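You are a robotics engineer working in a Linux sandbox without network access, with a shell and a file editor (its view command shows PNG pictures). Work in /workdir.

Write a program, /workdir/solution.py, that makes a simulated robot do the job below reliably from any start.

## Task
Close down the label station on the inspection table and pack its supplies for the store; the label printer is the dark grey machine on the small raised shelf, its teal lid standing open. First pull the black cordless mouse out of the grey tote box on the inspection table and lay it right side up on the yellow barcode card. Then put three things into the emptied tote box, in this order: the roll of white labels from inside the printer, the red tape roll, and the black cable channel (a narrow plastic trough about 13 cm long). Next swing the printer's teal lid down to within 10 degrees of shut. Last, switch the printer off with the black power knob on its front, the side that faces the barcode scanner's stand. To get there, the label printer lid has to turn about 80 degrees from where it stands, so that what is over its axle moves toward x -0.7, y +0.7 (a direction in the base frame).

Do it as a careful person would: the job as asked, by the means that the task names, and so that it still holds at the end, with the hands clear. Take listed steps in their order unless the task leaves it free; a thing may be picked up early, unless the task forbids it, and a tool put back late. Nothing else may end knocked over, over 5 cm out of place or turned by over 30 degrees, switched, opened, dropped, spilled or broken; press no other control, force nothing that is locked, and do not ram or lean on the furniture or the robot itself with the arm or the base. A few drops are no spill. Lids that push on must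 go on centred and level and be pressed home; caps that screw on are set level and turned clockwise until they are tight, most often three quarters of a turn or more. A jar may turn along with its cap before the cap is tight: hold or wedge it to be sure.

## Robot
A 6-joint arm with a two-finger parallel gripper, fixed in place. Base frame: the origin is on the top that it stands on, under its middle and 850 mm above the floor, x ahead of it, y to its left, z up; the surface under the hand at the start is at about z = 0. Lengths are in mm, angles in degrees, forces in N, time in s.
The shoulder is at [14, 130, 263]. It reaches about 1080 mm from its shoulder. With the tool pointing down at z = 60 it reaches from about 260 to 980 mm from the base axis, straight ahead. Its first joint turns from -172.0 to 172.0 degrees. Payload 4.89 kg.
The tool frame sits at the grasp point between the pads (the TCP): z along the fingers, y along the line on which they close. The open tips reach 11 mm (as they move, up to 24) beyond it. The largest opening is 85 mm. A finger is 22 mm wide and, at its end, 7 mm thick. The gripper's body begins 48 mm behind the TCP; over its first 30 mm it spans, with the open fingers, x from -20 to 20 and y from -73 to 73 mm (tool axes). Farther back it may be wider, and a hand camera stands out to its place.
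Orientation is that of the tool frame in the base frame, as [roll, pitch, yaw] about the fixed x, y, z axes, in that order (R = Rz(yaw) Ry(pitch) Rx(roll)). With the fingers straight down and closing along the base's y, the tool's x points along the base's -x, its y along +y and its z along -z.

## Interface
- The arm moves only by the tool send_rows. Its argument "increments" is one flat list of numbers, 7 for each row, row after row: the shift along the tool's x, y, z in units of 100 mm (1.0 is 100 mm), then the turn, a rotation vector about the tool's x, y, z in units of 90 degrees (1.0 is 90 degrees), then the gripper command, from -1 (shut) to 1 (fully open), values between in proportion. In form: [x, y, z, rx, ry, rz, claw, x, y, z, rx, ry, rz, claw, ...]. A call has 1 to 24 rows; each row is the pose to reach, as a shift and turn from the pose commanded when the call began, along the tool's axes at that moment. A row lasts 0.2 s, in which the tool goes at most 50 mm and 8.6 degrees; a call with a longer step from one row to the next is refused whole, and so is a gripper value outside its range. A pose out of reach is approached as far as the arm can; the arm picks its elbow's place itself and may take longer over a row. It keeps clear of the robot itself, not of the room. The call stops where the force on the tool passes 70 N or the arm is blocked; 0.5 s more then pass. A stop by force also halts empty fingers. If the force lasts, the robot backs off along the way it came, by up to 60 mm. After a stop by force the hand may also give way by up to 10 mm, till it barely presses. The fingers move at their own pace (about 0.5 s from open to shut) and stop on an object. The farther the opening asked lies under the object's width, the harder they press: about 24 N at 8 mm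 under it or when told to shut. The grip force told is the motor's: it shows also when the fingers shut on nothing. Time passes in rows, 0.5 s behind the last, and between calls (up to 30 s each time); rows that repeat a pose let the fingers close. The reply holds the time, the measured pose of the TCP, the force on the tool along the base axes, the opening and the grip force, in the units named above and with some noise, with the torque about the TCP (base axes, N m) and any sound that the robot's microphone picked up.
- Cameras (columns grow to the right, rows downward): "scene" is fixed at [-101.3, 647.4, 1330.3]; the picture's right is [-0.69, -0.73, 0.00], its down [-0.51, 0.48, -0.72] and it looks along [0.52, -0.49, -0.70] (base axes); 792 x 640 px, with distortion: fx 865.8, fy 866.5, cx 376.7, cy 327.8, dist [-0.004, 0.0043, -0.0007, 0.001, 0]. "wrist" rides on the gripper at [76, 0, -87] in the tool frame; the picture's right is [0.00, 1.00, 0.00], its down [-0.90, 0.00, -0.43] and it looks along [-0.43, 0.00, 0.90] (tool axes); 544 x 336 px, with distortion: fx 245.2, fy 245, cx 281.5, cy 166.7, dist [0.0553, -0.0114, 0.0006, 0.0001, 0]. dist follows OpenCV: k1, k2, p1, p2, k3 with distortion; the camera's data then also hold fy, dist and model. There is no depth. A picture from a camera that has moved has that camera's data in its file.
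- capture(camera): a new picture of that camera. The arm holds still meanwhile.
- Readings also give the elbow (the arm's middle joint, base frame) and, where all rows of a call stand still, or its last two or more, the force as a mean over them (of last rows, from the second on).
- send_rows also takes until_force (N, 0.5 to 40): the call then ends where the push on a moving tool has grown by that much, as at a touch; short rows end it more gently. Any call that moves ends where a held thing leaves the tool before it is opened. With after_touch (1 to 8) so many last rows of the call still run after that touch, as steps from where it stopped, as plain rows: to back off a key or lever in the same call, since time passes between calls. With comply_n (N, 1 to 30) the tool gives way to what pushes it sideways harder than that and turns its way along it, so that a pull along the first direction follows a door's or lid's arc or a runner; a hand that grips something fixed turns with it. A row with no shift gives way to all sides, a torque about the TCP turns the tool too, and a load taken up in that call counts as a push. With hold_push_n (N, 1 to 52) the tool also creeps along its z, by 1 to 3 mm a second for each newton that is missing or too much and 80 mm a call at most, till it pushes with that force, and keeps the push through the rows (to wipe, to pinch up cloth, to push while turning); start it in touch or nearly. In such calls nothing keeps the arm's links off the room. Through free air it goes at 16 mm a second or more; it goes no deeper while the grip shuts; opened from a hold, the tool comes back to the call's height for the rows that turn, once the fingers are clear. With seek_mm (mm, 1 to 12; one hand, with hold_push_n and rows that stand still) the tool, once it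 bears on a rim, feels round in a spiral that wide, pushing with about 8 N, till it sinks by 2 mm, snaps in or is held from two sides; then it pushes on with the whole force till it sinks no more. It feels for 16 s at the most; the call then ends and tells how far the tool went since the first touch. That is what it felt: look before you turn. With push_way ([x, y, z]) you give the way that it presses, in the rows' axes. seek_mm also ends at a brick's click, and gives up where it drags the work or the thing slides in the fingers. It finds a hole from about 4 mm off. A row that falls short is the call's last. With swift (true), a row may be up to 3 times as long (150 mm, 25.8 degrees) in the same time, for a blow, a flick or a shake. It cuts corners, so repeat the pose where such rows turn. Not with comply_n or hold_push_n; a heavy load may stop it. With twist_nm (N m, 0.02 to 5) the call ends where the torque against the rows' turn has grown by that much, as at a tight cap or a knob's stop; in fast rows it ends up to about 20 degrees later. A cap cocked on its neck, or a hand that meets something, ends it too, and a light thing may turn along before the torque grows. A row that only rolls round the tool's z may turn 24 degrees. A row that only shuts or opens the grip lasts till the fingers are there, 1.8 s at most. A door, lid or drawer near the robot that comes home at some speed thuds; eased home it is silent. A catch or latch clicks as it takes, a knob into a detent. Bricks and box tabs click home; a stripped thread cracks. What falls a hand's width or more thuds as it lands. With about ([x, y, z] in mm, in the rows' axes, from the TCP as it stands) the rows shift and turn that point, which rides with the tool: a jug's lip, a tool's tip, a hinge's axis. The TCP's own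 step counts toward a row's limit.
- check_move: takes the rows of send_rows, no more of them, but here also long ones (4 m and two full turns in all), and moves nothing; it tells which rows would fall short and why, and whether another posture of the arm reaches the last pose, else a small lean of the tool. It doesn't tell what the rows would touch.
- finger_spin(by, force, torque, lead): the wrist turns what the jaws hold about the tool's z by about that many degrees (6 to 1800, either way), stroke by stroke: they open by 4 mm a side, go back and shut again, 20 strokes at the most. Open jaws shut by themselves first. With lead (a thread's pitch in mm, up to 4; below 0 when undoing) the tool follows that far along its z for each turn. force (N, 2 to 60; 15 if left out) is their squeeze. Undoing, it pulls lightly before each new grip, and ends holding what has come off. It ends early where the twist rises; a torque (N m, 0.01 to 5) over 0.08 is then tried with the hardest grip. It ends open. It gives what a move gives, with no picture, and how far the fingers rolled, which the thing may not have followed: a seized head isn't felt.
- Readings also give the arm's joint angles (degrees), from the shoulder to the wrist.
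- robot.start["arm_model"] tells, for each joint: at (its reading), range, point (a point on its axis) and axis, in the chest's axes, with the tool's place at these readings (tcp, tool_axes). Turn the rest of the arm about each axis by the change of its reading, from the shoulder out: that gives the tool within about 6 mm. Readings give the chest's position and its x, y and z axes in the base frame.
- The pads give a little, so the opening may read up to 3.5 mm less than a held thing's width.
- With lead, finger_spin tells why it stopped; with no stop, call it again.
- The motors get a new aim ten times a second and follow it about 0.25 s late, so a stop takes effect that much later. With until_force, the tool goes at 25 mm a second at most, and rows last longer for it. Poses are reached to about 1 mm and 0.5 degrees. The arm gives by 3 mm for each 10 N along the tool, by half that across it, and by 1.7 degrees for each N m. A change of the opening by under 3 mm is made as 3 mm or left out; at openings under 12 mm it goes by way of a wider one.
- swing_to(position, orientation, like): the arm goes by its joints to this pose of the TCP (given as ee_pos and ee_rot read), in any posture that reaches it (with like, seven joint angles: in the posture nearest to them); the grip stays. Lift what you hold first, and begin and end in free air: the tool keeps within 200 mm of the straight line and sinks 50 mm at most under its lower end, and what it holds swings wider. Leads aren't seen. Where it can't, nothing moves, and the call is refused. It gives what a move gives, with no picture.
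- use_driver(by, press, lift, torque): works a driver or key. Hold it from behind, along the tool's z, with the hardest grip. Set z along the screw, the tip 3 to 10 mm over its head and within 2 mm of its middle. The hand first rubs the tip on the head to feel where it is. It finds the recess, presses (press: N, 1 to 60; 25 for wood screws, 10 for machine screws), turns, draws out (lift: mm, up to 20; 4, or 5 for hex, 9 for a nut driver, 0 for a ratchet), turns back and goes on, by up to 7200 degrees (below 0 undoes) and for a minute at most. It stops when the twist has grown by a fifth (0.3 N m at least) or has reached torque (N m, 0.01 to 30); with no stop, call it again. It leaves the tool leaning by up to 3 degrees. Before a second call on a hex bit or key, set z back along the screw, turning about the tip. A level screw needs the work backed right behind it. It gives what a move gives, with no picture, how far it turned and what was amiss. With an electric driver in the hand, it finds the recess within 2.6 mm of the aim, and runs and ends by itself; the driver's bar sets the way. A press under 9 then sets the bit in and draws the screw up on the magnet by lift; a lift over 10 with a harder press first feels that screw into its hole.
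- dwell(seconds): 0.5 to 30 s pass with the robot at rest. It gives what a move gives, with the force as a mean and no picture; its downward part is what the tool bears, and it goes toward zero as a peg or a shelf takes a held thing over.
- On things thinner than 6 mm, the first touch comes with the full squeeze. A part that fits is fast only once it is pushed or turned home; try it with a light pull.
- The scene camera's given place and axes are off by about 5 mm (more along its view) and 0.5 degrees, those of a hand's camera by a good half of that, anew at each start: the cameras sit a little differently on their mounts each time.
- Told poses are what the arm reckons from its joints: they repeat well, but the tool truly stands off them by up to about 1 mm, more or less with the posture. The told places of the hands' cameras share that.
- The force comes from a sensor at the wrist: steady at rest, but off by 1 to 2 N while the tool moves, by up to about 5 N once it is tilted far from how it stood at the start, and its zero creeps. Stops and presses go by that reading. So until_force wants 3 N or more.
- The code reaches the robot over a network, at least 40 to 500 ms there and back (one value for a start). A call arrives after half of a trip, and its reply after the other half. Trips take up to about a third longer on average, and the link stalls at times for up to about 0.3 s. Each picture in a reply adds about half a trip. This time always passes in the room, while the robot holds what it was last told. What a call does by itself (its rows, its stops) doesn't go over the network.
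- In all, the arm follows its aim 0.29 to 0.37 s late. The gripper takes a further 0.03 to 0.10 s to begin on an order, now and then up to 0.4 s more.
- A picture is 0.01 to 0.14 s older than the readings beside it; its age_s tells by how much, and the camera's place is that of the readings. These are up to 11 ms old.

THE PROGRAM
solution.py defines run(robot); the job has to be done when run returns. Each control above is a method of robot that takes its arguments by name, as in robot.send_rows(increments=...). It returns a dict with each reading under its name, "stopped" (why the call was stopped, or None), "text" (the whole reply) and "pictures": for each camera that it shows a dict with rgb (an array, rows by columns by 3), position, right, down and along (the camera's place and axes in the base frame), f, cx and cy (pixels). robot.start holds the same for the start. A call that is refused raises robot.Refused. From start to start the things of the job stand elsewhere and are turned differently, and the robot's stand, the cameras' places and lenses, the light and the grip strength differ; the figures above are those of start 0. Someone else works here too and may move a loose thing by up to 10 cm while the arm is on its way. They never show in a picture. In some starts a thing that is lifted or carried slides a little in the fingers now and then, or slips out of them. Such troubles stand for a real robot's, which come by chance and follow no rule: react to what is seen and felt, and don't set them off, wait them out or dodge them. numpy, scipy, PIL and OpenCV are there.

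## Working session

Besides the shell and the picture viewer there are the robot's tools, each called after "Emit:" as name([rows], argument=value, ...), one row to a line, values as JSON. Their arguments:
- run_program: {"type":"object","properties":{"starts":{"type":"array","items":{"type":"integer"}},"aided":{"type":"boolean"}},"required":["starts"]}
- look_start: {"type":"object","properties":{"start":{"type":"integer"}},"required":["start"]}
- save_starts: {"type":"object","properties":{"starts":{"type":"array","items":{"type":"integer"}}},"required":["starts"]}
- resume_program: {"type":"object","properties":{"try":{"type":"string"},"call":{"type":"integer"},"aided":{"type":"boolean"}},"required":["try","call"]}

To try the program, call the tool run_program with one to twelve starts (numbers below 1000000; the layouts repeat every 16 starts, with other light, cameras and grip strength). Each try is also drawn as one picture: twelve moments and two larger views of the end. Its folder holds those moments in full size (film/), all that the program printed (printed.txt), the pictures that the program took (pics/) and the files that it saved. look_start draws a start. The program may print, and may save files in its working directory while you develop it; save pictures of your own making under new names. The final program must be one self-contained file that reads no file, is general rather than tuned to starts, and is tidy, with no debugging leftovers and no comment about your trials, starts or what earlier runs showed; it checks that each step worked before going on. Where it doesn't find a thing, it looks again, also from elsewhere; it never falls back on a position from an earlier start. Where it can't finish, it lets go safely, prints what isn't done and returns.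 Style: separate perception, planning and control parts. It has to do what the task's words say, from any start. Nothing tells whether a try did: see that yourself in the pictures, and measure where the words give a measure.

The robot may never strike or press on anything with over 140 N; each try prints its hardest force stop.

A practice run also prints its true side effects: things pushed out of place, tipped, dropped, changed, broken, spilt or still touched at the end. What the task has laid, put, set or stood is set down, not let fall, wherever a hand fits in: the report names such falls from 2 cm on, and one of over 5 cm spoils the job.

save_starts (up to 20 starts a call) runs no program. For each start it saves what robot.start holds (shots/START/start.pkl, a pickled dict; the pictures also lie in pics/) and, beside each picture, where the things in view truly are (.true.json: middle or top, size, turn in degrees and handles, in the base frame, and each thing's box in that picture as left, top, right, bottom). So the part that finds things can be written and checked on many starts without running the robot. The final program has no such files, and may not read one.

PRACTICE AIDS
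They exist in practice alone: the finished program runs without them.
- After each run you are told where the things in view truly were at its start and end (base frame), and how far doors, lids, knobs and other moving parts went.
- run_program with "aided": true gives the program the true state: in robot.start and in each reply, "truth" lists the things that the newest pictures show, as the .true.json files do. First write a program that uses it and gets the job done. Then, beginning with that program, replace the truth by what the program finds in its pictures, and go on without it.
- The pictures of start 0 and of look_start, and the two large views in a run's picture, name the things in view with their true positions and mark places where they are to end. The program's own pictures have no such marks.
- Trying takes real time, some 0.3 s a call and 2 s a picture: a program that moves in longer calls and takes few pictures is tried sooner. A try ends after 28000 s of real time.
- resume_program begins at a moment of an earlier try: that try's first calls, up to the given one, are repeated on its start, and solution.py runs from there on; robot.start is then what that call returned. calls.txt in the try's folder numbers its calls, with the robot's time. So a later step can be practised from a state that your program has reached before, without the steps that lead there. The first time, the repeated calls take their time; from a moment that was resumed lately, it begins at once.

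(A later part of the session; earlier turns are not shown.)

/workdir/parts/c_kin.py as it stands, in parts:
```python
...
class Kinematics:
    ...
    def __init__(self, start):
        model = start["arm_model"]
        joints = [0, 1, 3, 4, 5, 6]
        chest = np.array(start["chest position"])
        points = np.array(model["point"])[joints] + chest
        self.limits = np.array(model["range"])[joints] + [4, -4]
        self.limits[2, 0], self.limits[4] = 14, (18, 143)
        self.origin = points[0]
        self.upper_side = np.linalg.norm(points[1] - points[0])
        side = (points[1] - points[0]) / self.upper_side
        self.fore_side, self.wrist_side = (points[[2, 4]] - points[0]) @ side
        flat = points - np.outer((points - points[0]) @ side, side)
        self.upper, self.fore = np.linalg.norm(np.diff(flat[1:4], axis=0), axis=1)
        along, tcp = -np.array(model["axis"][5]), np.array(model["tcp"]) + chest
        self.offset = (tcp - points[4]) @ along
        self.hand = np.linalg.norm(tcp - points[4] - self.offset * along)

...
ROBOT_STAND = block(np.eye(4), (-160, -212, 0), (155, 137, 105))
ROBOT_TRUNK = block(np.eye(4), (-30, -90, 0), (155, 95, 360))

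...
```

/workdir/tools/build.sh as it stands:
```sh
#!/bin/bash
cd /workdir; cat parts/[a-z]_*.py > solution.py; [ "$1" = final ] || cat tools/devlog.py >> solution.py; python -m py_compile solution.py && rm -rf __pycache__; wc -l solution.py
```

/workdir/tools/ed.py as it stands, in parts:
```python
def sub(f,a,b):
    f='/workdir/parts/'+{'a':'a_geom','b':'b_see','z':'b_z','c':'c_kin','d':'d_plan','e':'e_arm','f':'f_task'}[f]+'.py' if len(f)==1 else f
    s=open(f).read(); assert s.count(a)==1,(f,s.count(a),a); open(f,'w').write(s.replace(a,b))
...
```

```bash
cd /workdir; sed -n 261,520p parts/f_task.py; cat tools/devlog.py
```

```text
        way = list(station_poses(station.printer, WAY_TO_WINDOW))
        if not station.travel(way[0]):
            raise Failure("there is no free way to the printer")
        try:
            if not station.move(way[1:], 12, 4, until_force=15):
                raise Failure("the way into the printer is blocked")
            roll = find_roll_in_printer(self.arm.picture("wrist"), station.printer)
            if roll is not None:
                descent = way_to_roll(self.arm.kin, station.blocks(), station.printer, roll)
                if descent is None:
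                    raise NoRoom("the hand has no room to take it")
                way += descent
                if not (station.move(descent, 8, 3, until_force=10) and self.close_on(ROLL, grips(ROLL)[0])):
                    self.arm.set_opening(opening_for(ROLL))
        finally:
            self.retrace(way)
        return roll is not None

    def retrace(self, way):
        """Goes back to the start of a way from wherever on it the tool is, even if the load is lost meanwhile."""
        way = [way[0]] + polyline(way, 10, 3)
        for _ in range(3):
            nearest = int(np.argmin([np.add(*separation(self.arm.tool, t)) for t in way]))
            if self.arm.follow(way[nearest::-1], 12, 4):
                break
        self.station.check_load()

    def set_down(self, places, clutter, target=None):
        """Lowers the load till it rests, and lets go; False if there is no room or the target has moved."""
        station, (thing, grip) = self.station, self.station.load
        choices = [g for g in grips(thing) if abs(g.tilt) <= 20] if thing is ROLL else [grip]
        options = [(landing.cost + g.cost, landing, g) for g in choices
                   for landing in islice(self.landings_for(thing, g, places, clutter), 3)]
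        options.sort(key=lambda option: option[0])
        _, landing, grip = next((option for option in options if station.travel(option[1].hover)), (None,) * 3)
        if landing is None or target and not station.still_there(self.arm.picture("wrist"), target):
            return False
        low = shifted(landing.tool, 14 * EZ)
        if station.move([low], 6, until_force=8):
            station.move([shifted(landing.tool, -28 * EZ)], 2, until_force=5)
        if self.arm.tool[2, 3] - landing.tool[2, 3] > 22:
            station.move([landing.hover], 10)
            return False
        station.load = None
        self.arm.set_opening(max(release_opening(thing), min(self.arm.gap + 10, 85)))
        station.seen[thing.name] = landing.tool @ inverse(grip.tool)
        station.move([low, partway(landing.tool, landing.hover, 0.3)], 6)
        station.move([landing.hover], 20)
        return True

    def bring(self, thing, target, places, is_placed):
        """Moves a thing onto or into a target, and looks that it is there."""
        station, in_printer, trouble = self.station, thing is ROLL, "it kept being lost"
        for _ in range(self.ATTEMPTS):
            try:
                if in_printer:
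                    in_printer = self.take_roll_from_printer()
                elif thing.name not in station.seen or not self.pick(thing, places()):
                    station.locate(thing)
                    self.pick(thing, places())
                if station.load:
                    in_printer = False
                    if self.deliver(target, places) and is_placed():
                        return
            except Slipped:
                pass
            except NoRoom as lack:
                trouble = lack
                if not in_printer and is_placed():
                    return
        raise Failure(f"the {thing.name} could not be brought to the {target.name} ({trouble})")

    def deliver(self, target, places):
        """Sets the load down on its target; or else aside, to be taken with a better grip."""
        station = self.station
        for attempt in range(3):
            picture = station.locate(target) if attempt or target is CARD else None
            if self.set_down(places(), station.clutter(picture, target) if target is CARD else NO_CLUTTER, target):
                return True
        self.put_aside()
        return False

    def put_aside(self):
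        """Sets whatever is held down on the table nearby."""
        station = self.station
        for spot in SURVEY_SPOTS[:3]:
            middle = place(station.printer, spot)
            picture = station.look_down(CARD, station.level_at(middle), 330)
            clutter = find_clutter(picture.screened(station.screens()), middle, 200) if picture else NO_CLUTTER
            if self.set_down(places_on_table(middle), clutter):
                return
        raise Failure(f"there is no room to set the {station.load[0].name} down")


class Job:
    """The steps of closing down the label station."""

    def __init__(self, robot):
        self.station = Station(robot)
        self.handling = Handling(self.station)
        self.arm = self.station.arm

    def survey(self):
        station = self.station
        station.find_printer()
        scene = self.arm.picture("scene", self.arm.robot.start["pictures"]["scene"])
        for thing in (TOTE, CARD, TAPE, CHANNEL):
            station.notice(scene, thing)
        station.measure_printer()
        station.notice(station.locate(TOTE), MOUSE, station.seen[TOTE.name][:3, 3])
        station.locate(CARD)

    def lay_mouse_on_card(self):
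        self.handling.bring(MOUSE, CARD, lambda: places_on_card(self.station.seen[CARD.name]), self.mouse_is_on_card)

    def mouse_is_on_card(self):
        station = self.station
        picture = station.locate(MOUSE)
        offset = place(inverse(station.seen[CARD.name]), station.seen[MOUSE.name][:3, 3])
        return abs(offset[0]) < 35 and abs(offset[1]) < 25 and stray_yellow(picture, station.seen[CARD.name]) < 400

    def pack(self, thing):
        places = lambda: places_in_tote(self.station.seen[TOTE.name], thing)
        self.handling.bring(thing, TOTE, places, lambda: self.is_packed(thing))

    def is_packed(self, thing):
        picture = self.station.locate(TOTE)
        if not self.station.notice(picture, thing, self.station.seen[TOTE.name][:3, 3]):
            self.station.locate(thing)
        return self.station.in_tote(self.station.seen[thing.name][:3, 3])

    def measure_lid(self):
        station = self.station
        points = place(station.printer @ lid_frame(station.lid), [(x, 145, z) for x in (0, 151) for z in (0, -105)])
        for eye in LID_EYES:
            eyes = [(place(station.printer, np.add(eye, shift)), 0.05 * np.linalg.norm(shift)) for shift in EYE_SHIFTS]
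            picture = station.look(eyes, points)
            angle, sureness = find_lid_angle(picture, station.printer) if picture else (None, 0)
            if sureness > 0.4:
                station.lid = angle
                return angle
        raise Failure("the lid was not seen")

    def shut_lid(self):
        for _ in range(6):
            angle = self.measure_lid()
            if angle <= 4:
                return
            if angle > LID_PULLED + 12:
                self.pull_lid(angle)
            else:
                self.push_lid(angle)
        raise Failure("the lid did not shut")

    def pull_lid(self, angle):
        """Swings the lid most of the way down by its handle, which lies loosely between the fingers."""
        station, printer = self.station, self.station.printer
        arc = np.linspace(angle, LID_PULLED, 2 + int((angle - LID_PULLED) / 2))

        def clearance(lean):
            return min(Planner(self.arm.kin, station_blocks(printer) + lid_blocks(printer, a, False), 40).path_clearance(
                [handle_grip(printer, a, lean)]) for a in arc[::3])

        lean = max((25, 32, 18, 40), key=lambda lean: min(clearance(lean), 8))
        self.arm.set_opening(40)
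        first = handle_grip(printer, angle, lean)
        if not station.travel(backed(first, 60)):
            raise Failure("there is no free way to the lid's handle")
        if station.move([first], 6, until_force=8):
            self.arm.set_opening(20)
            station.move([handle_grip(printer, a, lean) for a in arc], 10, 3, until_force=25)
            station.lid = min(arc, key=lambda a: separation(self.arm.tool, handle_grip(printer, a, lean))[0])
            self.arm.set_opening(32)
        station.move([backed(self.arm.tool, 60)], 10)

    def push_lid(self, angle):
        """Eases the lid home with the finger tips on its top."""
        station, printer = self.station, self.station.printer
        self.arm.set_opening(0)
        arc = np.linspace(angle + 4, -4, 23)
        planner = Planner(self.arm.kin, station_blocks(printer), 0)
        yaw = max((0, 45, -45, 180), key=lambda yaw: min(planner.path_clearance([lid_push(printer, a, yaw) for a in arc]), 25))
        if not station.travel(shifted(lid_push(printer, arc[0], yaw), 25 * EZ)):
            raise Failure("there is no free way to the top of the lid")
        station.move([lid_push(printer, a, yaw) for a in arc], 6, until_force=15)
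        station.lid = max(0, min(arc, key=lambda a: separation(self.arm.tool, lid_push(printer, a, yaw))[0]))
        station.move([shifted(self.arm.tool, 60 * EZ)], 10)

    def read_panel(self):
        """The knob's angle, and whether the lamp is lit."""
        station = self.station
        points = place(station.printer, np.array([KNOB - 20 * EX + d for d in (30 * EY, -30 * EY)] + [LAMP - 10 * EX]))
        for eye in KNOB_EYES:
            eyes = [(place(station.printer, np.add(eye, shift)), 0.1 * np.linalg.norm(shift)) for shift in EYE_SHIFTS]
            picture = station.look(eyes, points)
            if picture:
                (angle, sureness), lit = find_knob_angle(picture, station.printer), lamp_is_lit(picture, station.printer)
                if sureness > 0.15 and lit is not None:
                    return angle, lit
        raise Failure("the power knob was not seen")

    def switch_off(self):
        angle = KNOB_ON
        for _ in range(3):
            self.turn_knob(angle)
            angle, lit = self.read_panel()
            if not lit and angle < KNOB_OFF + 20:
                return
        raise Failure("the printer did not switch off")

    def turn_knob(self, angle):
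        station = self.station
        self.arm.set_opening(28)
        arc = np.linspace(angle, KNOB_OFF, 2 + int((angle - KNOB_OFF) / 4))
        planner = Planner(self.arm.kin, station.blocks(), 28)
        tilt = max((38, 42, 34, 46), key=lambda tilt: min(
            planner.path_clearance([backed(knob_grip(station.printer, a, tilt), 6) for a in arc]), 6))
        if not station.travel(backed(knob_grip(station.printer, angle, tilt), 60)):
            raise Failure("there is no free way to the power knob")
        station.refit_printer(self.arm.picture("wrist"))
        if station.move([knob_grip(station.printer, angle, tilt)], 4, until_force=6):
            self.arm.set_opening(0)
            if 3 < self.arm.gap < 14:
                station.move([knob_grip(station.printer, a, tilt) for a in arc], 10, 4.5, until_force=25)
            self.arm.set_opening(25)
        station.move([backed(self.arm.tool, 60)], 8)

    def withdraw(self):
        """Lets go of anything held and takes the hand well clear."""
        station = self.station
        if station.load:
            self.handling.put_aside()
        if TOTE.name in station.seen:
            station.look_down(TOTE, station.seen[TOTE.name], 450)


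def run(robot):
    job = Job(robot)
    steps = [("find the things", job.survey),
             ("lay the mouse on the card", job.lay_mouse_on_card),
             ("put the label roll into the tote", lambda: job.pack(ROLL)),
             ("put the red tape into the tote", lambda: job.pack(TAPE)),
             ("put the cable channel into the tote", lambda: job.pack(CHANNEL)),
             ("shut the printer's lid", job.shut_lid),
             ("switch the printer off", job.switch_off)]
    try:
        while steps:
            steps[0][1]()
            steps.pop(0)
        print("The label station is closed down.")
    except (Failure, robot.Refused) as trouble:
        print(f"Stopped, as {trouble}. Not done: {'; '.join(name for name, _ in steps)}.")
    try:
        job.withdraw()
    except (Failure, Slipped, robot.Refused) as trouble:
        print(f"The hand could not be withdrawn: {trouble}.")


# ---- development logging
import time as _time, traceback as _tb
_L = {"f": None, "n": 0}
def _log(*a):
    print(*a, file=_L["f"], flush=True)
def _fmt(T):
    st = _L.get("st")
    if T is None: return "None"
    if st is not None and st.printer is not None: T = inverse(st.printer) @ T
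    return f"({T[0,3]:.1f},{T[1,3]:.1f},{T[2,3]:.1f}|{yaw_of(T):.0f},t{np.degrees(np.arccos(min(1,abs(T[2,2])))):.0f})"
def _wrap(cls, name, show):
    f = getattr(cls, name) if cls else globals()[name]
    def g(*a, **k):
        t0 = _time.process_time(); r = f(*a, **k)
        m = show(r, *a, **k)
        if m: _log(f"[{_L['n']}] {name} {m} {_time.process_time()-t0:.1f}s")
        return r
    setattr(cls, name, g) if cls else globals().__setitem__(name, g)
def _send_show(r, s, poses, **g):
    _L["n"] += 1; d = s.reading
    return f"t={d['t']:.0f} n={len(poses)} {g or ''} {_fmt(s.tool)} err={separation(s.tool,poses[-1])[0]:.1f} F={d['contact_force']} gap={d['finger_gap']} {(d['stopped'] or '')[:75]} {[l[:70] for l in d['text'].splitlines() if 'heard' in l or 'leant' in l] or ''}"
def _pic_show(r, s, camera, data=None):
    if data is None: _L["n"] += 1
    return camera + " eye " + _fmt(r.pose)
_wrap(Arm, "_send", _send_show); _wrap(Arm, "picture", _pic_show)
_wrap(Station, "sightings", lambda r, s, p, th, *a: th.name + " " + " ".join(f"{_fmt(x.pose)}{x.quality:.2f}/{x.share:.1f}" for x in r[:3]))
_wrap(Station, "still_there", lambda r, s, p, th: f"{th.name} {r} q={(lambda x: (round(x.quality,2), round(x.share,2), np.round(separation(x.pose,s.seen[th.name]),1)))(sighting(p,th.look,s.seen[th.name],(5,3)))}")
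_wrap(Station, "refit_printer", lambda r, s, p: f"base {s.printer[:2,3].round(2).tolist()} {yaw_of(s.printer):.2f} mount {s.arm.mount_error[:3,3].round(1)} {Rotation.from_matrix(s.arm.mount_error[:3,:3]).as_rotvec(degrees=True).round(2)}")
_wrap(Station, "clutter", lambda r, *a: f"{len(r)}")
_wrap(Station, "travel", lambda r, s, g: "" if r else "NO ROUTE " + _fmt(g))
_wrap(Handling, "plan_pick", lambda r, s, th, *a: f"{th.name} tilt {r[0].tilt} cost {r[1].cost:.1f} {_fmt(r[1].tool)}")
_wrap(Handling, "set_down", lambda r, *a: f"{r}")
for _n in ("stray_yellow", "find_lid_angle", "find_knob_angle", "lamp_is_lit"): _wrap(None, _n, lambda r, *a: f"{r}")
_wrap(None, "find_printer", lambda r, *a: f"{_fmt(r[0])} {r[1]:.2f}")
_wrap(None, "search", lambda r, p, look, m, *a: "roll " + " ".join(f"{_fmt(x.pose)}{x.quality:.2f}/{x.share:.1f}" for x in r[:3]) if m[2,3] > 200 else "")
_wrap(None, "way_to_roll", lambda r, *a: f"{r and [_fmt(t) for t in r[4::5]]}")
_init = Station.__init__
def _i(s, robot): _L["st"] = s; _init(s, robot)
Station.__init__ = _i
_run = run
def run(robot):
    _L["f"] = open("log.txt", "w"); t0 = _time.time()
    try: _run(robot)
    except Exception: _log(_tb.format_exc()); print(_tb.format_exc()[-1500:])
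    print([l for l in _L["st"].arm.reading["text"].splitlines() if "hardest" in l], "calls", _L["n"], "wall", round(_time.time() - t0), "cpu", round(_time.process_time()))
```

```bash
cd /workdir; cat parts/b_see.py parts/b_z.py
```

```text
# ======================================================================================
# Perception: pictures, edge models, and fitting the one to the other
# ======================================================================================

class Camera:
    """A lens at a place: where points fall in its picture, and which of them the robot or a block hides."""

    COARSE = 4

    def __init__(self, data, where, robot_balls):
        self.pose = where
        self.focal, self.centre = np.array([data["f"], data.get("fy", data["f"])]), np.array([data["cx"], data["cy"]])
        self.dist = np.array(data.get("dist", np.zeros(5)), float)
        self.size = np.array(data["rgb"].shape[1::-1])
        columns, rows = np.meshgrid(*[np.arange(0, n + self.COARSE, self.COARSE) for n in self.size])
        self.grid = self.rays(np.stack([columns, rows], axis=-1))
        self.depth = self.robot_depth = self._ball_depth(robot_balls)

    @staticmethod
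    def told_pose(data):
        axes = np.column_stack([data["right"], data["down"], data["along"]])
        return pose(data["position"], Rotation.from_matrix(axes).as_matrix())

    @property
    def eye(self):
        return self.pose[:3, 3]

    def rays(self, pixels):
        flat = ((np.asarray(pixels, float) - self.centre) / self.focal).reshape(-1, 1, 2)
        flat = cv2.undistortPoints(flat, np.eye(3), self.dist)[:, 0]
        return unit(np.c_[flat, np.ones(len(flat))] @ self.pose[:3, :3].T).reshape(np.shape(pixels)[:-1] + (3,))

    def project(self, points):
        local = (points - self.eye) @ self.pose[:3, :3]
        x, y = (np.clip(local[..., k] / np.maximum(local[..., 2], 1e-3), -1.8, 1.8) for k in (0, 1))
        k1, k2, p1, p2, k3 = self.dist
        r2 = x * x + y * y
        gain = 1 + r2 * (k1 + r2 * (k2 + r2 * k3))
        bent = [x * gain + 2 * p1 * x * y + p2 * (r2 + 2 * x * x), y * gain + 2 * p2 * x * y + p1 * (r2 + 2 * y * y)]
        return np.stack(bent, axis=-1) * self.focal + self.centre

    def shows(self, points):
        pixels = self.project(points)
        inside = np.all((pixels > 3) & (pixels < self.size - 4), axis=-1)
        cells = np.rint(np.clip(pixels, 0, self.size - 1) / self.COARSE).astype(int)
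        return inside & (np.linalg.norm(points - self.eye, axis=-1) < self.depth[cells[..., 1], cells[..., 0]] + 8)

    def screened(self, blocks):
        """From now on, whatever lies behind these blocks counts as hidden."""
        self.depth = np.minimum(self.robot_depth, distance_to_blocks(self.eye, self.grid, blocks))
        return self

    def _ball_depth(self, balls):
        depth = np.full(self.grid.shape[:2], np.inf)
        for centre, radius in zip(balls[:, :3] - self.eye, balls[:, 3] + 2):
            if np.linalg.norm(centre) > radius + 15:
                along = self.grid @ centre
                met = (along > 0) & (centre @ centre - along ** 2 < radius ** 2)
                depth[met] = np.minimum(depth[met], along[met] - radius)
        return depth


class Picture(Camera):
    """A camera with the colour maps of its picture, balanced on the white table."""

    def __init__(self, data, where, robot_balls):
        super().__init__(data, where, robot_balls)
        rgb = cv2.GaussianBlur(data["rgb"].astype(np.float32), (0, 0), 0.7)
        level = rgb.mean(axis=2)
        r, g, b = np.moveaxis(rgb / np.median(rgb[level >= np.percentile(level, 80)], axis=0), 2, 0)
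        self.maps = {"light": np.minimum((r + g + b) / 3, 1.3),
                     "red": np.clip(1.8 * (r - np.maximum(g, b)) / (r + 0.15), 0, 1),
                     "yellow": np.clip(1.8 * (np.minimum(r, g) - b) / (g + 0.2), 0, 1),
                     "teal": np.clip(4.0 * (np.minimum(g, b) - r) / (g + 0.05), 0, 1)}

    def sample(self, colour, points):
        pixels = self.project(points)
        return ndimage.map_coordinates(self.maps[colour], [pixels[..., 1], pixels[..., 0]], order=1, mode="nearest")


def distance_to_blocks(origin, rays, blocks):
    """How far rays from one point run until they meet a block."""
    least = np.full(rays.shape[:-1], np.inf)
    for frame, half, rounding in blocks:
        start, way = place(inverse(frame), origin), rays @ frame[:3, :3] + 1e-9
        a, b = (-half - rounding - start) / way, (half + rounding - start) / way
        near, far = np.minimum(a, b).max(axis=-1), np.maximum(a, b).min(axis=-1)
        least = np.where((near < far) & (near > 0), np.minimum(least, near), least)
    return least


def rectangle(length, width, chamfer=0.0):
    x, y, c = length / 2, width / 2, chamfer
    corners = [(x, c - y), (x, y - c), (x - c, y), (c - x, y), (-x, y - c), (-x, c - y), (c - x, -y), (x - c, -y)]
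    return np.array(corners if chamfer else corners[::2], float)


def circle(radius, corners=16):
    angles = 2 * np.pi * np.arange(corners) / corners
    return radius * np.column_stack([np.cos(angles), np.sin(angles)])


class Edges:
    """Points on the edges of a model, each with the normals of the two faces that meet there.

    A point of a mark is seen while its first face is; any other only where it lies on the silhouette.
    Its sign is 1 where the inside is higher in the colour map than the outside, and -1 where it is lower.
    """

    def __init__(self, rows):
        self.rows = np.array(rows, float)
        self.point, self.first, self.second = self.rows[:, 0:3], self.rows[:, 3:6], self.rows[:, 6:9]
        self.is_mark, self.sign = self.rows[:, 9] > 0, self.rows[:, 10]

    def __add__(self, other):
        return Edges(np.vstack([self.rows, other.rows]))

    def moved(self, t):
        turned = [normal @ t[:3, :3].T for normal in (self.first, self.second)]
        return Edges(np.column_stack([place(t, self.point), *turned, self.rows[:, 9:]]))

    def thinned(self, count):
        return Edges(self.rows[np.unique(np.linspace(0, len(self.rows) - 1, count).astype(int))])

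    @staticmethod
    def _round(corners, step):
        for a, b in zip(corners, np.roll(corners, -1, axis=0)):
            n = max(1, round(np.linalg.norm(b - a) / step))
            for s in (np.arange(n) + 0.5) / n:
                yield a + s * (b - a), np.cross(unit([*(b - a), 0]), EZ)

    @classmethod
    def mark(cls, corners, height, sign, step=5.0):
        return cls([[*p, height, *EZ, *out, 1, sign] for p, out in cls._round(corners, step)])

    @classmethod
    def inner_wall(cls, corners, height, sign, step):
        return cls([[*p, height, *-out, *EZ, 1, sign] for p, out in cls._round(corners, step)])

    @classmethod
    def prism(cls, corners, low, high, sign, step=6.0, foot=1.0):
        """The edges of an upright prism, whose lower face may be smaller by the factor foot."""
        rows = [[*p * scale, z, *face, *out, 0, sign] for z, face, scale in ((low, -EZ, foot), (high, EZ, 1))
                for p, out in cls._round(corners, step)]
        sides = np.array([out for _, out in cls._round(corners, np.inf)])
        heights = np.arange(low + step, high - step / 2, step)
        return cls(rows + [[*p * np.interp(z, (low, high), (foot, 1)), z, *a, *b, 0, sign] for z in heights
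                           for p, a, b in zip(corners, np.roll(sides, 1, axis=0), sides)])

    def seen_from(self, eye, poses):
        """For each pose: the points, the way across each edge to its higher side, and which points are edges."""
        rotations = poses[:, :3, :3].transpose(0, 2, 1)
        points = self.point @ rotations + poses[:, None, :3, 3]
        view = unit((eye - poses[:, None, :3, 3]) @ poses[:, :3, :3] - self.point)
        a, b = np.sum(view * self.first, axis=-1), np.sum(view * self.second, axis=-1)
        outward = unit((a[..., None] * self.second - b[..., None] * self.first) * np.sign(a)[..., None] + 1e-9)
        return points, -self.sign[:, None] * outward @ rotations, np.where(self.is_mark, a > 0.2, a * b < 0)


def step_strength(colour, high, low):
    return np.clip((high - low) / (high + (0.08 if colour == "light" else 0.3)) / 0.45, -1, 1)


def all_round(values, across, counted):
    """A mean over the edge points in which the side of the model that agrees least weighs half."""
    sides = (unit(across[..., :2] + 1e-9) @ circle(1, 8).T > 0.8) & counted[..., None]
    counts = sides.sum(axis=-2)
    means = np.sum(values[..., None] * sides, axis=-2) / np.maximum(counts, 1)
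    mean = np.sum(values * counted, axis=-1) / np.maximum(counted.sum(axis=-1), 1)
    return (mean + np.minimum(np.where(counts >= 2, means, 1).min(axis=-1), mean)) / 2


def contrast(picture, edges, colour, poses, reach):
    """For each pose: how well the picture shows the model's edges, from 0 to 1, with a leeway of reach."""
    scores = []
    for batch in np.array_split(poses, 1 + len(poses) // 1000):
        points, across, active = edges.seen_from(picture.eye, batch)
        shown = active & picture.shows(points)
        strength = np.zeros(shown.shape)
        sides = (picture.sample(colour, points[shown] + s * across[shown]) for s in (reach, -reach))
        strength[shown] = step_strength(colour, *sides)
        share = shown.sum(axis=1) / np.maximum(active.sum(axis=1), 1)
        scores.append(all_round(strength, across, shown) * np.minimum(share / 0.8, 1))
    return np.concatenate(scores)


Matches = namedtuple("Matches", "point across offset strength pixel share")


def match_edges(picture, edges, colour, where, reach):
    """Looks across each visible edge of a model, up to reach mm, for the step in the picture that belongs to it."""
    points, across, active = (v[0] for v in edges.seen_from(picture.eye, where[None]))
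    shown = active & picture.shows(points)
    points, across = points[shown], across[shown]
    pixel = np.linalg.norm(points - picture.eye, axis=1) / picture.focal[0]
    spacing = np.maximum(pixel / 2, reach / 16)
    offsets = np.arange(-24, 25) * spacing[:, None]
    profile = picture.sample(colour, points[:, None] + offsets[..., None] * across[:, None])
    slope = np.gradient(profile, axis=1)
    limit = np.maximum(reach, 2.5 * pixel)[:, None]
    k = 4 + np.argmax((slope * np.maximum(1 - (offsets / limit) ** 2 / 2, 0) * (np.abs(offsets) <= limit))[:, 4:-4], axis=1)
    n = np.arange(len(k))
    before, peak, after = slope[n, k - 1], slope[n, k], slope[n, k + 1]
    between = np.clip((after - before) / np.maximum(2 * (2 * peak - before - after), 1e-6), -0.5, 0.5)
    strength = np.maximum(step_strength(colour, profile[n, k + 4], profile[n, k - 4]), 0)
    return Matches(points, across, offsets[n, k] + between * spacing, strength, pixel, shown.sum() / max(active.sum(), 1))


def support(matches):
    """How far the picture bears out a model's visible edges, from 0 to 1."""
    if len(matches.point) < 8:
        return 0.0
    leeway = 1.3 + 1.2 * matches.pixel + 0.008 * np.linalg.norm(np.ptp(matches.point, axis=0))
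    good = np.minimum(2.5 * matches.strength, 1) * (np.abs(matches.offset) < leeway)
    return float(all_round(good, matches.across, np.ones(len(good), bool)))


def adjust(pictures, models, poses, reaches=(10, 6, 3, 2), mount_spread=None):
    """Slides and turns models (edges, colour) until they lie on their edges in all the pictures.

    With mount_spread (mm, degrees), the camera's place on its mount is fitted too, and the pictures are
    corrected by it. Returns the poses and that correction.
    """
    poses, mount = list(poses), np.eye(4)
    count = 3 * len(models)
    spread = np.r_[np.tile([300, 300, 2], len(models)), [1e-6] * 6]
    if mount_spread:
        spread[count:] = np.repeat([mount_spread[0], np.radians(mount_spread[1])], 3)
    total = np.zeros(count + 6)
    for reach in reaches:
        slopes, offsets, weights, pixels = [], [], [], []
        for k, (edges, colour) in enumerate(models):
            for picture in pictures:
                m = match_edges(picture, edges, colour, poses[k], reach)
                slope = np.zeros((len(m.point), count + 6))
                slope[:, 3 * k:3 * k + 3] = np.c_[m.across[:, :2], np.cross(m.point - poses[k][:3, 3], m.across)[:, 2]]
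                slope[:, count:] = -np.c_[m.across @ picture.pose[:3, :3],
                                          np.cross(m.point - picture.eye, m.across) @ picture.pose[:3, :3]]
                for collected, values in zip((slopes, offsets, weights, pixels), (slope, m.offset, m.strength, m.pixel)):
                    collected.append(values)
        slopes, offsets, weights, pixels = (np.concatenate(v) for v in (slopes, offsets, weights, pixels))
        step = np.zeros(count + 6)
        for _ in range(6):
            w = weights / pixels ** 2 / (1 + ((offsets - slopes @ step) / np.maximum(pixels, reach / 4)) ** 2)
            step = np.linalg.solve((slopes.T * w) @ slopes + np.diag(spread ** -2.0),
                                   (slopes.T * w) @ offsets - total / spread ** 2)
        total += step
        for k, (x, y, angle) in enumerate(step[:count].reshape(-1, 3)):
            poses[k] = shifted(swung(poses[k][:3, 3], EZ, np.degrees(angle)) @ poses[k], (x, y, 0))
        if mount_spread:
            change = pose(step[count:count + 3], Rotation.from_rotvec(step[count + 3:]).as_matrix())
            mount = mount @ change
            for picture in pictures:
                picture.pose = picture.pose @ change
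    return poses, mount


# How a thing looks in one way of resting, with the origin under its middle and x along its length: its edges, the
# colour map they show in, the band of that map which fills a square of side core over it, and its symmetry.
Look = namedtuple("Look", "edges colour band core fill height period sure solid", defaults=(0.75, True))
Sighting = namedtuple("Sighting", "pose look quality share")

ON_SIDE = pose((0, 0, 0), np.column_stack([EX, EZ, -EY]))
FRONT = pose((0, 0, 0), np.column_stack([-EY, EZ, -EX]))

TOTE_OPEN = Look(Edges.prism(rectangle(301, 201), 0, 95.5, -1, 14, foot=0.925) + Edges.inner_wall(rectangle(277, 177), 98.5, -1, 14),
                 "light", (0.08, 0.8), 190, 0.55, 100, 180, 0.5, False)
CARD_FLAT = Look(Edges.mark(rectangle(99.6, 64.6), 1, 1), "yellow", (0.4, 2), 60, 0.25, 1, 180, 0.65, False)
MOUSE_FLAT = Look(Edges.prism(rectangle(109.2, 59.2, 9), 6, 18, -1), "light", (-1, 0.42), 48, 0.8, 34, 180)
TAPE_FLAT = Look(Edges.prism(circle(33.7), 1, 19, 1) + Edges.mark(circle(20.7), 19, -1), "red", (0.4, 2), 66, 0.35, 19, 0, 0.75, False)
CHANNEL_FLAT = Look(Edges.prism(rectangle(129, 25.3), 2, 16, -1), "light", (-1, 0.35), 18, 0.7, 24, 180)
ROLL_LYING = Look(Edges.prism(circle(38), -27, 27, 1).moved(shifted(ON_SIDE, 38.5 * EZ)), "light", (0.5, 2), 40, 0.8, 77, 180, 0.6)
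ROLL_IN_SHADE = ROLL_LYING._replace(band=(0.22, 2), sure=0.3)

# The printer's frame lies on the table under the roll's cradle, x from its front to its back.
PANEL = (Edges.mark(rectangle(47.7, 47.8) + (70, 244), 150.1, 1) + Edges.mark(rectangle(91, 24.8) + (-30.2, 330.3), 153.2, 1)
         + Edges.prism(circle(17.9, 12) + (-50.2, 255.2), 150, 154.4, 1, 10)).moved(FRONT)
HOOD = Edges.prism(rectangle(151, 276) + (75.5, 0), -105, 0, 1, 12)
LAMP, KNOB, HINGE = np.array([-154, 50, 255]), np.array([-163, -70, 240]), np.array([78, 0, 395])
CRADLE = pose((0, 0, 285.5))
KNOB_ON, KNOB_OFF, LID_OPEN = 45, -45, 85


def lid_frame(angle):
    """In the printer's frame: x along the lid from its hinge, z out of its top."""
    return pose(HINGE, turn(EY, angle) @ turn(EZ, 180))


def knob_pointer(angle):
    return turn(EX, angle) @ EZ


def best_apart(poses, scores, count, apart):
    """The best poses that lie some way from each other."""
    chosen = []
    for k in np.argsort(-scores)[:400]:
        if len(chosen) < count and all(np.linalg.norm(poses[k, :3, 3] - t[:3, 3]) > apart for t in chosen):
            chosen.append(poses[k])
    return chosen


def in_band(look, values):
    return (values > look.band[0]) & (values < look.band[1])


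def sighting(picture, look, guess, reaches=(10, 6, 3, 2)):
    (fitted,), _ = adjust([picture], [(look.edges, look.colour)], [guess], reaches)
    matches = match_edges(picture, look.edges, look.colour, fitted, 4 if look.core < 100 else 6)
    quality = support(matches)
    if quality and look.solid:
        inward = look.edges.sign[0] * (2 + 1.5 * matches.pixel[:, None]) * matches.across
        quality *= np.mean(in_band(look, picture.sample(look.colour, matches.point + inward)))
    return Sighting(fitted, look, quality, matches.share)


def is_sure(s, picture, least_share):
    return s.quality >= s.look.sure and s.share > least_share and np.linalg.norm(s.pose[:3, 3] - picture.eye) < 560


def search(picture, look, middle, half):
    """Sightings of a thing that rests within a level rectangle, the likeliest first."""
    step = 6.0 if look.core < 100 else 9.0
    xs, ys = np.meshgrid(*[np.arange(-h, h + 1, step) for h in half])
    spots = place(middle, np.stack([xs, ys, 0 * xs], axis=-1))
    probes = spots + 0.6 * look.height * EZ
    shown, value = picture.shows(probes), picture.sample(look.colour, probes)
    filled, seen = (ndimage.uniform_filter(mask.astype(float), round(look.core / step), mode="constant")
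                    for mask in (shown & in_band(look, value), shown))
    seeds = spots[filled > look.fill * np.maximum(seen, 0.3)]
    if not len(seeds):
        return []
    yaws = yaw_of(middle) + np.arange(0, max(look.period, 1), 10 if look.core < 100 else 5)
    poses = np.repeat([upright((0, 0, 0), yaw) for yaw in yaws], len(seeds), axis=0)
    poses[:, :3, 3] = np.tile(seeds, (len(yaws), 1))
    scores = contrast(picture, look.edges.thinned(80), look.colour, poses, 1.1 * step)
    found = [sighting(picture, look, t) for t in best_apart(poses, scores, 5, 20)]
    return sorted(found, key=lambda s: -s.quality * min(1, s.share / 0.7))


def find_printer(picture):
    """The pose of the printer's frame, from its lit lamp and the marks round it, and how sure that is."""
    glow = (picture.maps["red"] > 0.12) & (picture.maps["light"] > 0.55)
    labels, count = ndimage.label(ndimage.binary_opening(glow, iterations=2))
    poses = []
    for row, column in ndimage.center_of_mass(glow, labels, range(1, count + 1)):
        ray = picture.rays([column, row])
        if ray[2] < -0.1:
            lamp = picture.eye + ray * (LAMP[2] - picture.eye[2]) / ray[2]
            poses += [upright(lamp, yaw) @ pose(-LAMP) for yaw in np.degrees(np.arctan2(ray[1], ray[0])) + range(-66, 67, 3)]
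    if not poses:
        return None, 0.0
    poses = np.array(poses)
    guess = poses[np.argmax(contrast(picture, PANEL, "light", poses, 7))]
    (fitted,), _ = adjust([picture], [(PANEL, "light")], [guess])
    return fitted, contrast(picture, PANEL, "light", fitted[None], 6)[0]


def find_roll_in_printer(picture, printer):
    """The pose of the label roll on the printer's deck, or None."""
    for s in search(picture, ROLL_IN_SHADE, printer @ CRADLE, (60, 102)):
        if is_sure(s, picture, 0.6) and place(inverse(printer), s.pose[:3, 3])[0] < 64:
            return s.pose
    return None


def find_lid_angle(picture, printer):
    """How far the lid stands open, and how sure that is."""
    angles = np.arange(-2, 100)
    scores = contrast(picture, HOOD, "teal", np.array([printer @ lid_frame(a) for a in angles]), 5)
    return angles[np.argmax(ndimage.uniform_filter1d(scores, 3))], scores.max()


def find_knob_angle(picture, printer):
    """Where the white dot on the knob points, and how sure that is."""
    angles = np.arange(KNOB_OFF - 15, KNOB_ON + 16, 3)
    dots = np.array([KNOB + 7.5 * knob_pointer(a) - 14 * EX for a in angles])
    rings = dots[:, None] + place(FRONT, np.c_[circle(4, 8), np.zeros(8)])
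    dot, ring = (picture.sample("light", place(printer, points)) for points in (dots, rings))
    scores = dot - np.sort(ring, axis=1)[:, -2]
    return angles[np.argmax(scores)], scores.max()


def lamp_is_lit(picture, printer):
    """None where the lamp isn't in view."""
    points = place(printer, LAMP + place(FRONT, np.c_[circle(8, 8), np.zeros(8)]))
    return bool(np.median(picture.sample("light", points)) > 0.55) if picture.shows(points).all() else None


def stray_yellow(picture, card, step=2.0):
    """The area round a card's supposed place, but outside it, that is as yellow as the card."""
    xs, ys = np.meshgrid(*[np.arange(-130, 131, step)] * 2)
    points = place(card, np.stack([xs, ys, 0 * xs], axis=-1))
    yellow = picture.shows(points) & in_band(CARD_FLAT, picture.sample("yellow", points))
    return np.sum(yellow & ((np.abs(xs) > 58) | (np.abs(ys) > 40))) * step ** 2


def find_clutter(picture, middle, half=150, step=3.0):
    """Points of the table round middle that dark or red things lie on."""
    xs, ys = np.meshgrid(*[np.arange(c - half, c + half, step) for c in middle[:2]])
    points = np.stack([xs, ys, np.full_like(xs, 8)], axis=-1)
    taken = picture.shows(points) & ((picture.sample("light", points) < 0.42) | (picture.sample("red", points) > 0.6))
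    return points[::2, ::2][ndimage.binary_opening(taken, np.ones((3, 3)))[::2, ::2]]
```

```bash
cd /workdir; cat tools/ed.py; python - <<'E'
import sys;sys.path.insert(0,'tools')
from ed import *
sub('c','14, (18, 143)','14, (18, 157)')
sub('c','(-30, -90, 0), (155, 95, 360)','(-15, -75, 0), (135, 75, 335)')
E
tools/build.sh; export OMP_NUM_THREADS=1; (python tools/dry.py 7 0 1 2 3 4 5 6 > /tmp/d0.txt 2>&1 &) ; python tools/dry.py 8 9 10 11 12 13 14 15 > /tmp/d1.txt 2>&1; sleep 30; cat /tmp/d0.txt /tmp/d1.txt
```

```text
def sub(f,a,b):
    f='/workdir/parts/'+{'a':'a_geom','b':'b_see','z':'b_z','c':'c_kin','d':'d_plan','e':'e_arm','f':'f_task'}[f]+'.py' if len(f)==1 else f
    s=open(f).read(); assert s.count(a)==1,(f,s.count(a),a); open(f,'w').write(s.replace(a,b))
def cut(f,a,b,new):
    f='/workdir/parts/'+{'a':'a_geom','b':'b_see','z':'b_z','c':'c_kin','d':'d_plan','e':'e_arm','f':'f_task'}[f]+'.py' if len(f)==1 else f
    s=open(f).read(); assert s.count(a)==1,(f,s.count(a),a); i=s.index(a); j=s.index(b,i) if b else len(s); open(f,'w').write(s[:i]+new+s[j:])
1661 solution.py
7 mouse t10 l0 c2>(0,-0,-0)c19 | roll>(84,0,180)c19 | red t t0 l0 c0>(-66,0,60)c13 | cable t0 l0 c5>(335,-45,90)c15 | cable t0 l0 c5>(335,-45,90)c15 | cable t0 l0 c5>(335,-45,90)c15 | cable t0 l0 c5>(335,-45,90)c15 | cable t0 l0 c5>(335,-45,90)c15 | cable t0 l0 c5>(335,-45,90)c15 | FAIL channel the cable channel could not be brought to the tote box (it kept being lost) [18, 14, 3, 13, 14] 193 471 181s
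0 mouse t10 l0 c2>(0,-0,180)c19 | roll>(84,0,180)c19 | red t t10 l0 c1>(-84,-10,-0)c14 | cable t-10 l-4 c9>(-12,10,90)c7 [24, 14, 6, 15, 12, 10, 13, 28] 124 328 37s
1 mouse t10 l0 c2>(-0,0,-180)c19 | roll>(84,0,180)c19 | red t t10 l0 c1>(-84,-10,0)c14 | cable t10 l0 c8>(6,-10,120)c8 [31, 14, 5, 14, 8, 10, 13, 36] 123 312 52s
2 mouse t10 l0 c2>(7,-10,135)c7 | roll>(84,0,-180)c19 | red t t-10 l0 c2>(-72,20,0)c15 | cable t-10 l0 c7>(-12,-10,-90)c7 [18, 7, 6, 14, 12, 10, 13, 29] 123 309 57s
3 mouse t10 l0 c2>(-0,-0,0)c19 | roll>(84,0,180)c19 | red t t-20 l0 c4>(-78,30,-0)c12 | cable t-10 l0 c7>(-18,-10,90)c7 [23, 13, 6, 12, 11, 10, 13, 28] 123 308 45s
4 mouse t10 l0 c2>(-0,0,180)c19 | roll>(84,0,180)c19 | red t t-10 l0 c2>(-84,10,30)c15 | cable t-10 l0 c7>(-12,10,-90)c7 [22, 14, 7, 15, 11, 10, 13, 25] 123 308 43s
5 mouse t10 l0 c2>(-0,-0,180)c19 | roll>(84,0,180)c19 | red t t10 l0 c1>(-84,10,30)c14 | cable t-10 l0 c7>(-12,10,-90)c7 [30, 14, 6, 15, 12, 10, 13, 26] 126 325 44s
8 mouse t10 l0 c2>(7,-5,30)c9 | roll>(84,0,180)c19 | red t t-10 l0 c1>(-84,10,-0)c15 | cable t0 l8 c12>(0,-0,-120)c8 [25, 9, 6, 15, 11, 10, 13, 27] 125 325 43s
9 mouse t10 l0 c2>(14,-5,165)c9 | roll>(84,0,-180)c19 | red t t10 l0 c1>(-84,-10,-30)c14 | cable t-10 l0 c7>(-12,-10,-90)c7 [32, 9, 7, 15, 12, 10, 13, 29] 120 297 60s
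10 mouse t10 l0 c2>(0,-0,180)c19 | roll>(84,0,180)c19 | red t t-10 l0 c1>(-84,10,60)c15 | cable t10 l0 c7>(-6,-10,60)c10 [23, 13, 6, 15, 15, 10, 13, 28] 124 310 68s
11 mouse t10 l0 c2>(21,-15,180)c9 | roll>(84,0,180)c19 | red t t-10 l0 c2>(-84,-10,60)c15 | cable t-10 l0 c7>(-12,-10,90)c7 [26, 11, 4, 15, 12, 10, 13, 37] 123 317 63s
12 mouse t10 l0 c2>(-0,-0,0)c19 | roll>(84,0,180)c19 | red t t-10 l0 c1>(-84,10,60)c15 | cable t0 l0 c5>(0,0,60)c9 [22, 14, 7, 15, 14, 10, 13, 25] 125 320 51s
13 mouse t10 l0 c2>(0,-0,-180)c19 | roll>(84,0,180)c19 | red t t-20 l0 c4>(-84,10,60)c15 | cable t0 l-8 c12>(0,0,60)c9 [23, 14, 7, 15, 11, 10, 13, 25] 124 315 54s
14 mouse t10 l0 c2>(-0,0,0)c19 | roll>(84,0,180)c19 | red t t-20 l0 c4>(-84,10,60)c15 | cable t0 l0 c5>(0,-0,60)c9 [24, 14, 6, 15, 14, 10, 13, 27] 123 314 52s
15 mouse t10 l0 c2>(-0,0,-180)c19 | roll>(84,0,180)c19 | red t t-10 l0 c1>(-84,10,60)c15 | cable t0 l0 c5>(0,0,60)c9 [22, 14, 7, 15, 14, 10, 13, 24] 126 314 60s
```

```bash
cd /workdir; cat tools/why.py; cat tools/lib.py; sleep 45; cat /tmp/d0.txt | tail -2
```

```text
import sys;sys.path.insert(0,'/workdir/tools')
from lib import *
def why(kin,blocks,gap,T,S,load=np.zeros((0,4))):
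    q=kin.solve(T)
    if np.isnan(q).any(): return 'noIK'
    P=Planner(kin,blocks,gap,load);c=P.clearance(q,True)[0]
    a,r=kin.arm_balls(q);B=np.vstack([np.c_[a[0],r],moved_balls(T,P.hand)])
    D=np.array([block_distance(B[:,:3],b)-B[:,3] for b in blocks]);i,j=np.unravel_index(D.argmin(),D.shape)
    return f'c={c:.0f} blk{i}@{place(inverse(S),blocks[i][0][:3,3]).round()} ball{j} d={D.min():.0f} q={q[0].round()}'
if __name__=='__main__':
  for n in map(int,sys.argv[1:]):
    S=Sof(n);st=dev.load_start(n);kin=Kinematics(st);C=tpose(n,'cable channel');e=inverse(S)@C
    print(n,e[:2,3].round(),round(yaw_of(e)),'robot',place(inverse(S),kin.origin).round())
    bl=station_blocks(S)+lid_blocks(S,85)
    for g in grips(CHANNEL):
        w=why(kin,bl,49,C@g.tool,S)
        if w!='noIK' and float(w[2:].split()[0])>-25: print(' ',round(yaw_of(g.tool)),g.tilt,g.tool[0,3].round(),w)
import sys,glob,json,os;sys.path.insert(0,'/workdir/tools')
import dev,numpy as np,cv2
for f in sorted(glob.glob('/workdir/parts/[a-z]_*.py')): exec(compile(open(f).read(),f,'exec'),globals())
def Sof(s):
    R,o=dev.station(s);return pose(o,R)
def tool_of(d):
    # tool pose from told wrist camera
    R=Rotation.from_matrix(np.column_stack([d['right'],d['down'],d['along']])).as_matrix()
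    a=np.radians(25.5);C=pose((76,0,-87),np.column_stack([EY,[-np.cos(a),0,-np.sin(a)],[-np.sin(a),0,np.cos(a)]]))
    return pose(d['position'],R)@inverse(C)
def wpic(path,gap=85,mount=np.eye(4)):
    d=dev.loadpic(path);b=moved_balls(tool_of(d),np.vstack([body_balls(gap),finger_balls(gap)]));p=Picture(d,Camera.told_pose(d)@mount,b);p.rgb=d['rgb'];p.path=path;return p
def draw(p,items,sc=2,gamma=.6):
    im=cv2.resize((255*(p.rgb/255.)**gamma).astype(np.uint8),None,fx=sc,fy=sc,interpolation=cv2.INTER_CUBIC)
    for edges,colour,T in items:
        m=match_edges(p,edges,colour,T,2)
        for uv,o,s,px in zip(p.project(m.point),m.offset,m.strength,m.pixel):
            cv2.circle(im,tuple((((uv+.5)*sc-.5)*16).astype(int).tolist()),20,(0,255,0) if s>.3 and abs(o)<1.5+1.2*px else (255,0,255),-1,cv2.LINE_AA,4)
    return im
def bundle(model,x0,sx,groups,colour='light',iters=(8,5,3,2,2,2),sm=(2.5,.3),sp=(.5,.05),fixed=None):
    """groups: list of (pictures, true pose); returns x, per group (pose error, mount)"""
    x=np.array(x0,float);n=len(x);G=len(groups);tot=np.zeros(n+9*G);T=[g[1].copy() for g in groups]
    spread=np.r_[sx,np.tile([sp[0],sp[0],np.radians(sp[1])]+[sm[0]]*3+[np.radians(sm[1])]*3,G)]
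    for reach in iters:
        E=model(x);dE=[(model(x+1e-4*np.eye(n)[i]).point-E.point)/1e-4 for i in range(n)];J=[];r=[];W=[];PX=[]
        for g,(ps,_) in enumerate(groups):
            for p in ps:
                pts,ac,act=(v[0] for v in E.seen_from(p.eye,T[g][None]));sh=act&p.shows(pts);m=match_edges(p,E,colour,T[g],reach)
                j=np.zeros((sh.sum(),n+9*G))
                for i in range(n): j[:,i]=np.sum(dE[i][sh]@T[g][:3,:3].T*m.across,axis=1)
                o=n+9*g;j[:,o:o+3]=np.c_[m.across[:,:2],np.cross(m.point-T[g][:3,3],m.across)[:,2]]
                j[:,o+3:o+9]=-np.c_[m.across@p.pose[:3,:3],np.cross(m.point-p.eye,m.across)@p.pose[:3,:3]]
                J.append(j);r.append(m.offset);W.append(m.strength);PX.append(m.pixel)
        J,r,W,PX=map(np.concatenate,(J,r,W,PX));st=np.zeros(len(tot))
        for _ in range(6):
            w=W/PX**2/(1+((r-J@st)/np.maximum(PX,reach/4))**2);H=(J.T*w)@J+np.diag(spread**-2.);st=np.linalg.solve(H,(J.T*w)@r-tot/spread**2)
        tot+=st;x+=st[:n]
        for g,(ps,_) in enumerate(groups):
            s=st[n+9*g:n+9*g+9];T[g]=shifted(swung(T[g][:3,3],EZ,np.degrees(s[2]))@T[g],(s[0],s[1],0));c=pose(s[3:6],Rotation.from_rotvec(s[6:]).as_matrix())
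            for p in ps: p.pose=p.pose@c
    print('median px',np.median(abs(r/PX)).round(2),'x',x.round(1).tolist(),'sd',np.sqrt(np.diag(np.linalg.inv(H))[:n]).round(1).tolist())
    out=tot[n:].reshape(G,9).copy();out[:,[2,6,7,8]]=np.degrees(out[:,[2,6,7,8]]);return x,out,T
np.set_printoptions(suppress=True,linewidth=200,legacy='1.25')
def spic(s,path=None,start=None):
    st=start or dev.load_start(s);d=st['pictures']['scene'];kin=Kinematics(st);q=np.delete(st['joint angles'],2)
    c,r=kin.arm_balls(q);b=moved_balls(kin.forward(q)[0],body_balls(85));p=Picture(d,Camera.told_pose(d),np.vstack([np.c_[c[0],r],b]));p.rgb=d['rgb'];return p
def tpose(s,name):
    S=Sof(s)
    if name=='cable channel' and s%16==0: return S@upright((138,-123,0),-14)
    for c in('scene','wrist'):
        for t in json.load(open(f'/workdir/shots/{s%16}/pics/000_{c}.true.json'))['things']:
            if t['name']==name:
                p=np.array(t.get('centre',t.get('top')),float)
                if name=='tape roll' and np.linalg.norm(place(inverse(S),p)[:2]-(356,-470))<20: continue
                p[2]=4 if name=='cordless mouse' else 0
                return upright(p,t['yaw']+90*(name=='cordless mouse'))
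def err(T,U,period=180):
    e=inverse(U)@T;return f'({e[0,3]:.1f},{e[1,3]:.1f},{wrap(yaw_of(e),period) if period else 0:.1f})'

def picfile(run,n):
    calls=[int(l.split()[0]) for l in open(f'/workdir/runs/{run}/calls.txt') if 'capture' in l and l.split()[0].isdigit()]
    files=[f for f in sorted(glob.glob(f'/workdir/runs/{run}/pics/*.png')) if '/000_' not in f]
    return files[len(files)-len(calls)+calls.index(n)]
def RP(run,n,gap=85,mount=np.eye(4)): return wpic(picfile(run,n),gap,mount)
def mount_of(run):
    import re
    l=[x for x in open(f'/workdir/runs/{run}/log.txt') if 'refit_printer' in x][:4][-1];v=[float(x) for x in re.findall(r'-?\d+\.\d*',l.split('base')[1])]
    return upright((v[0],v[1],0),v[2]),pose(v[3:6],Rotation.from_rotvec(v[6:9],degrees=True).as_matrix())
5 mouse t10 l0 c2>(-0,-0,180)c19 | roll>(84,0,180)c19 | red t t10 l0 c1>(-84,10,30)c14 | cable t-10 l0 c7>(-12,10,-90)c7 [30, 14, 6, 15, 12, 10, 13, 26] 126 325 44s
6 mouse t10 l0 c2>(0,5,-0)c14 | roll>(84,0,180)c19 | red t t-20 l0 c4>(-84,10,60)c15 | cable t-10 l0 c7>(-6,-10,-120)c10 [28, 14, 7, 15, 10, 10, 13, 24] 123 312 29s
```

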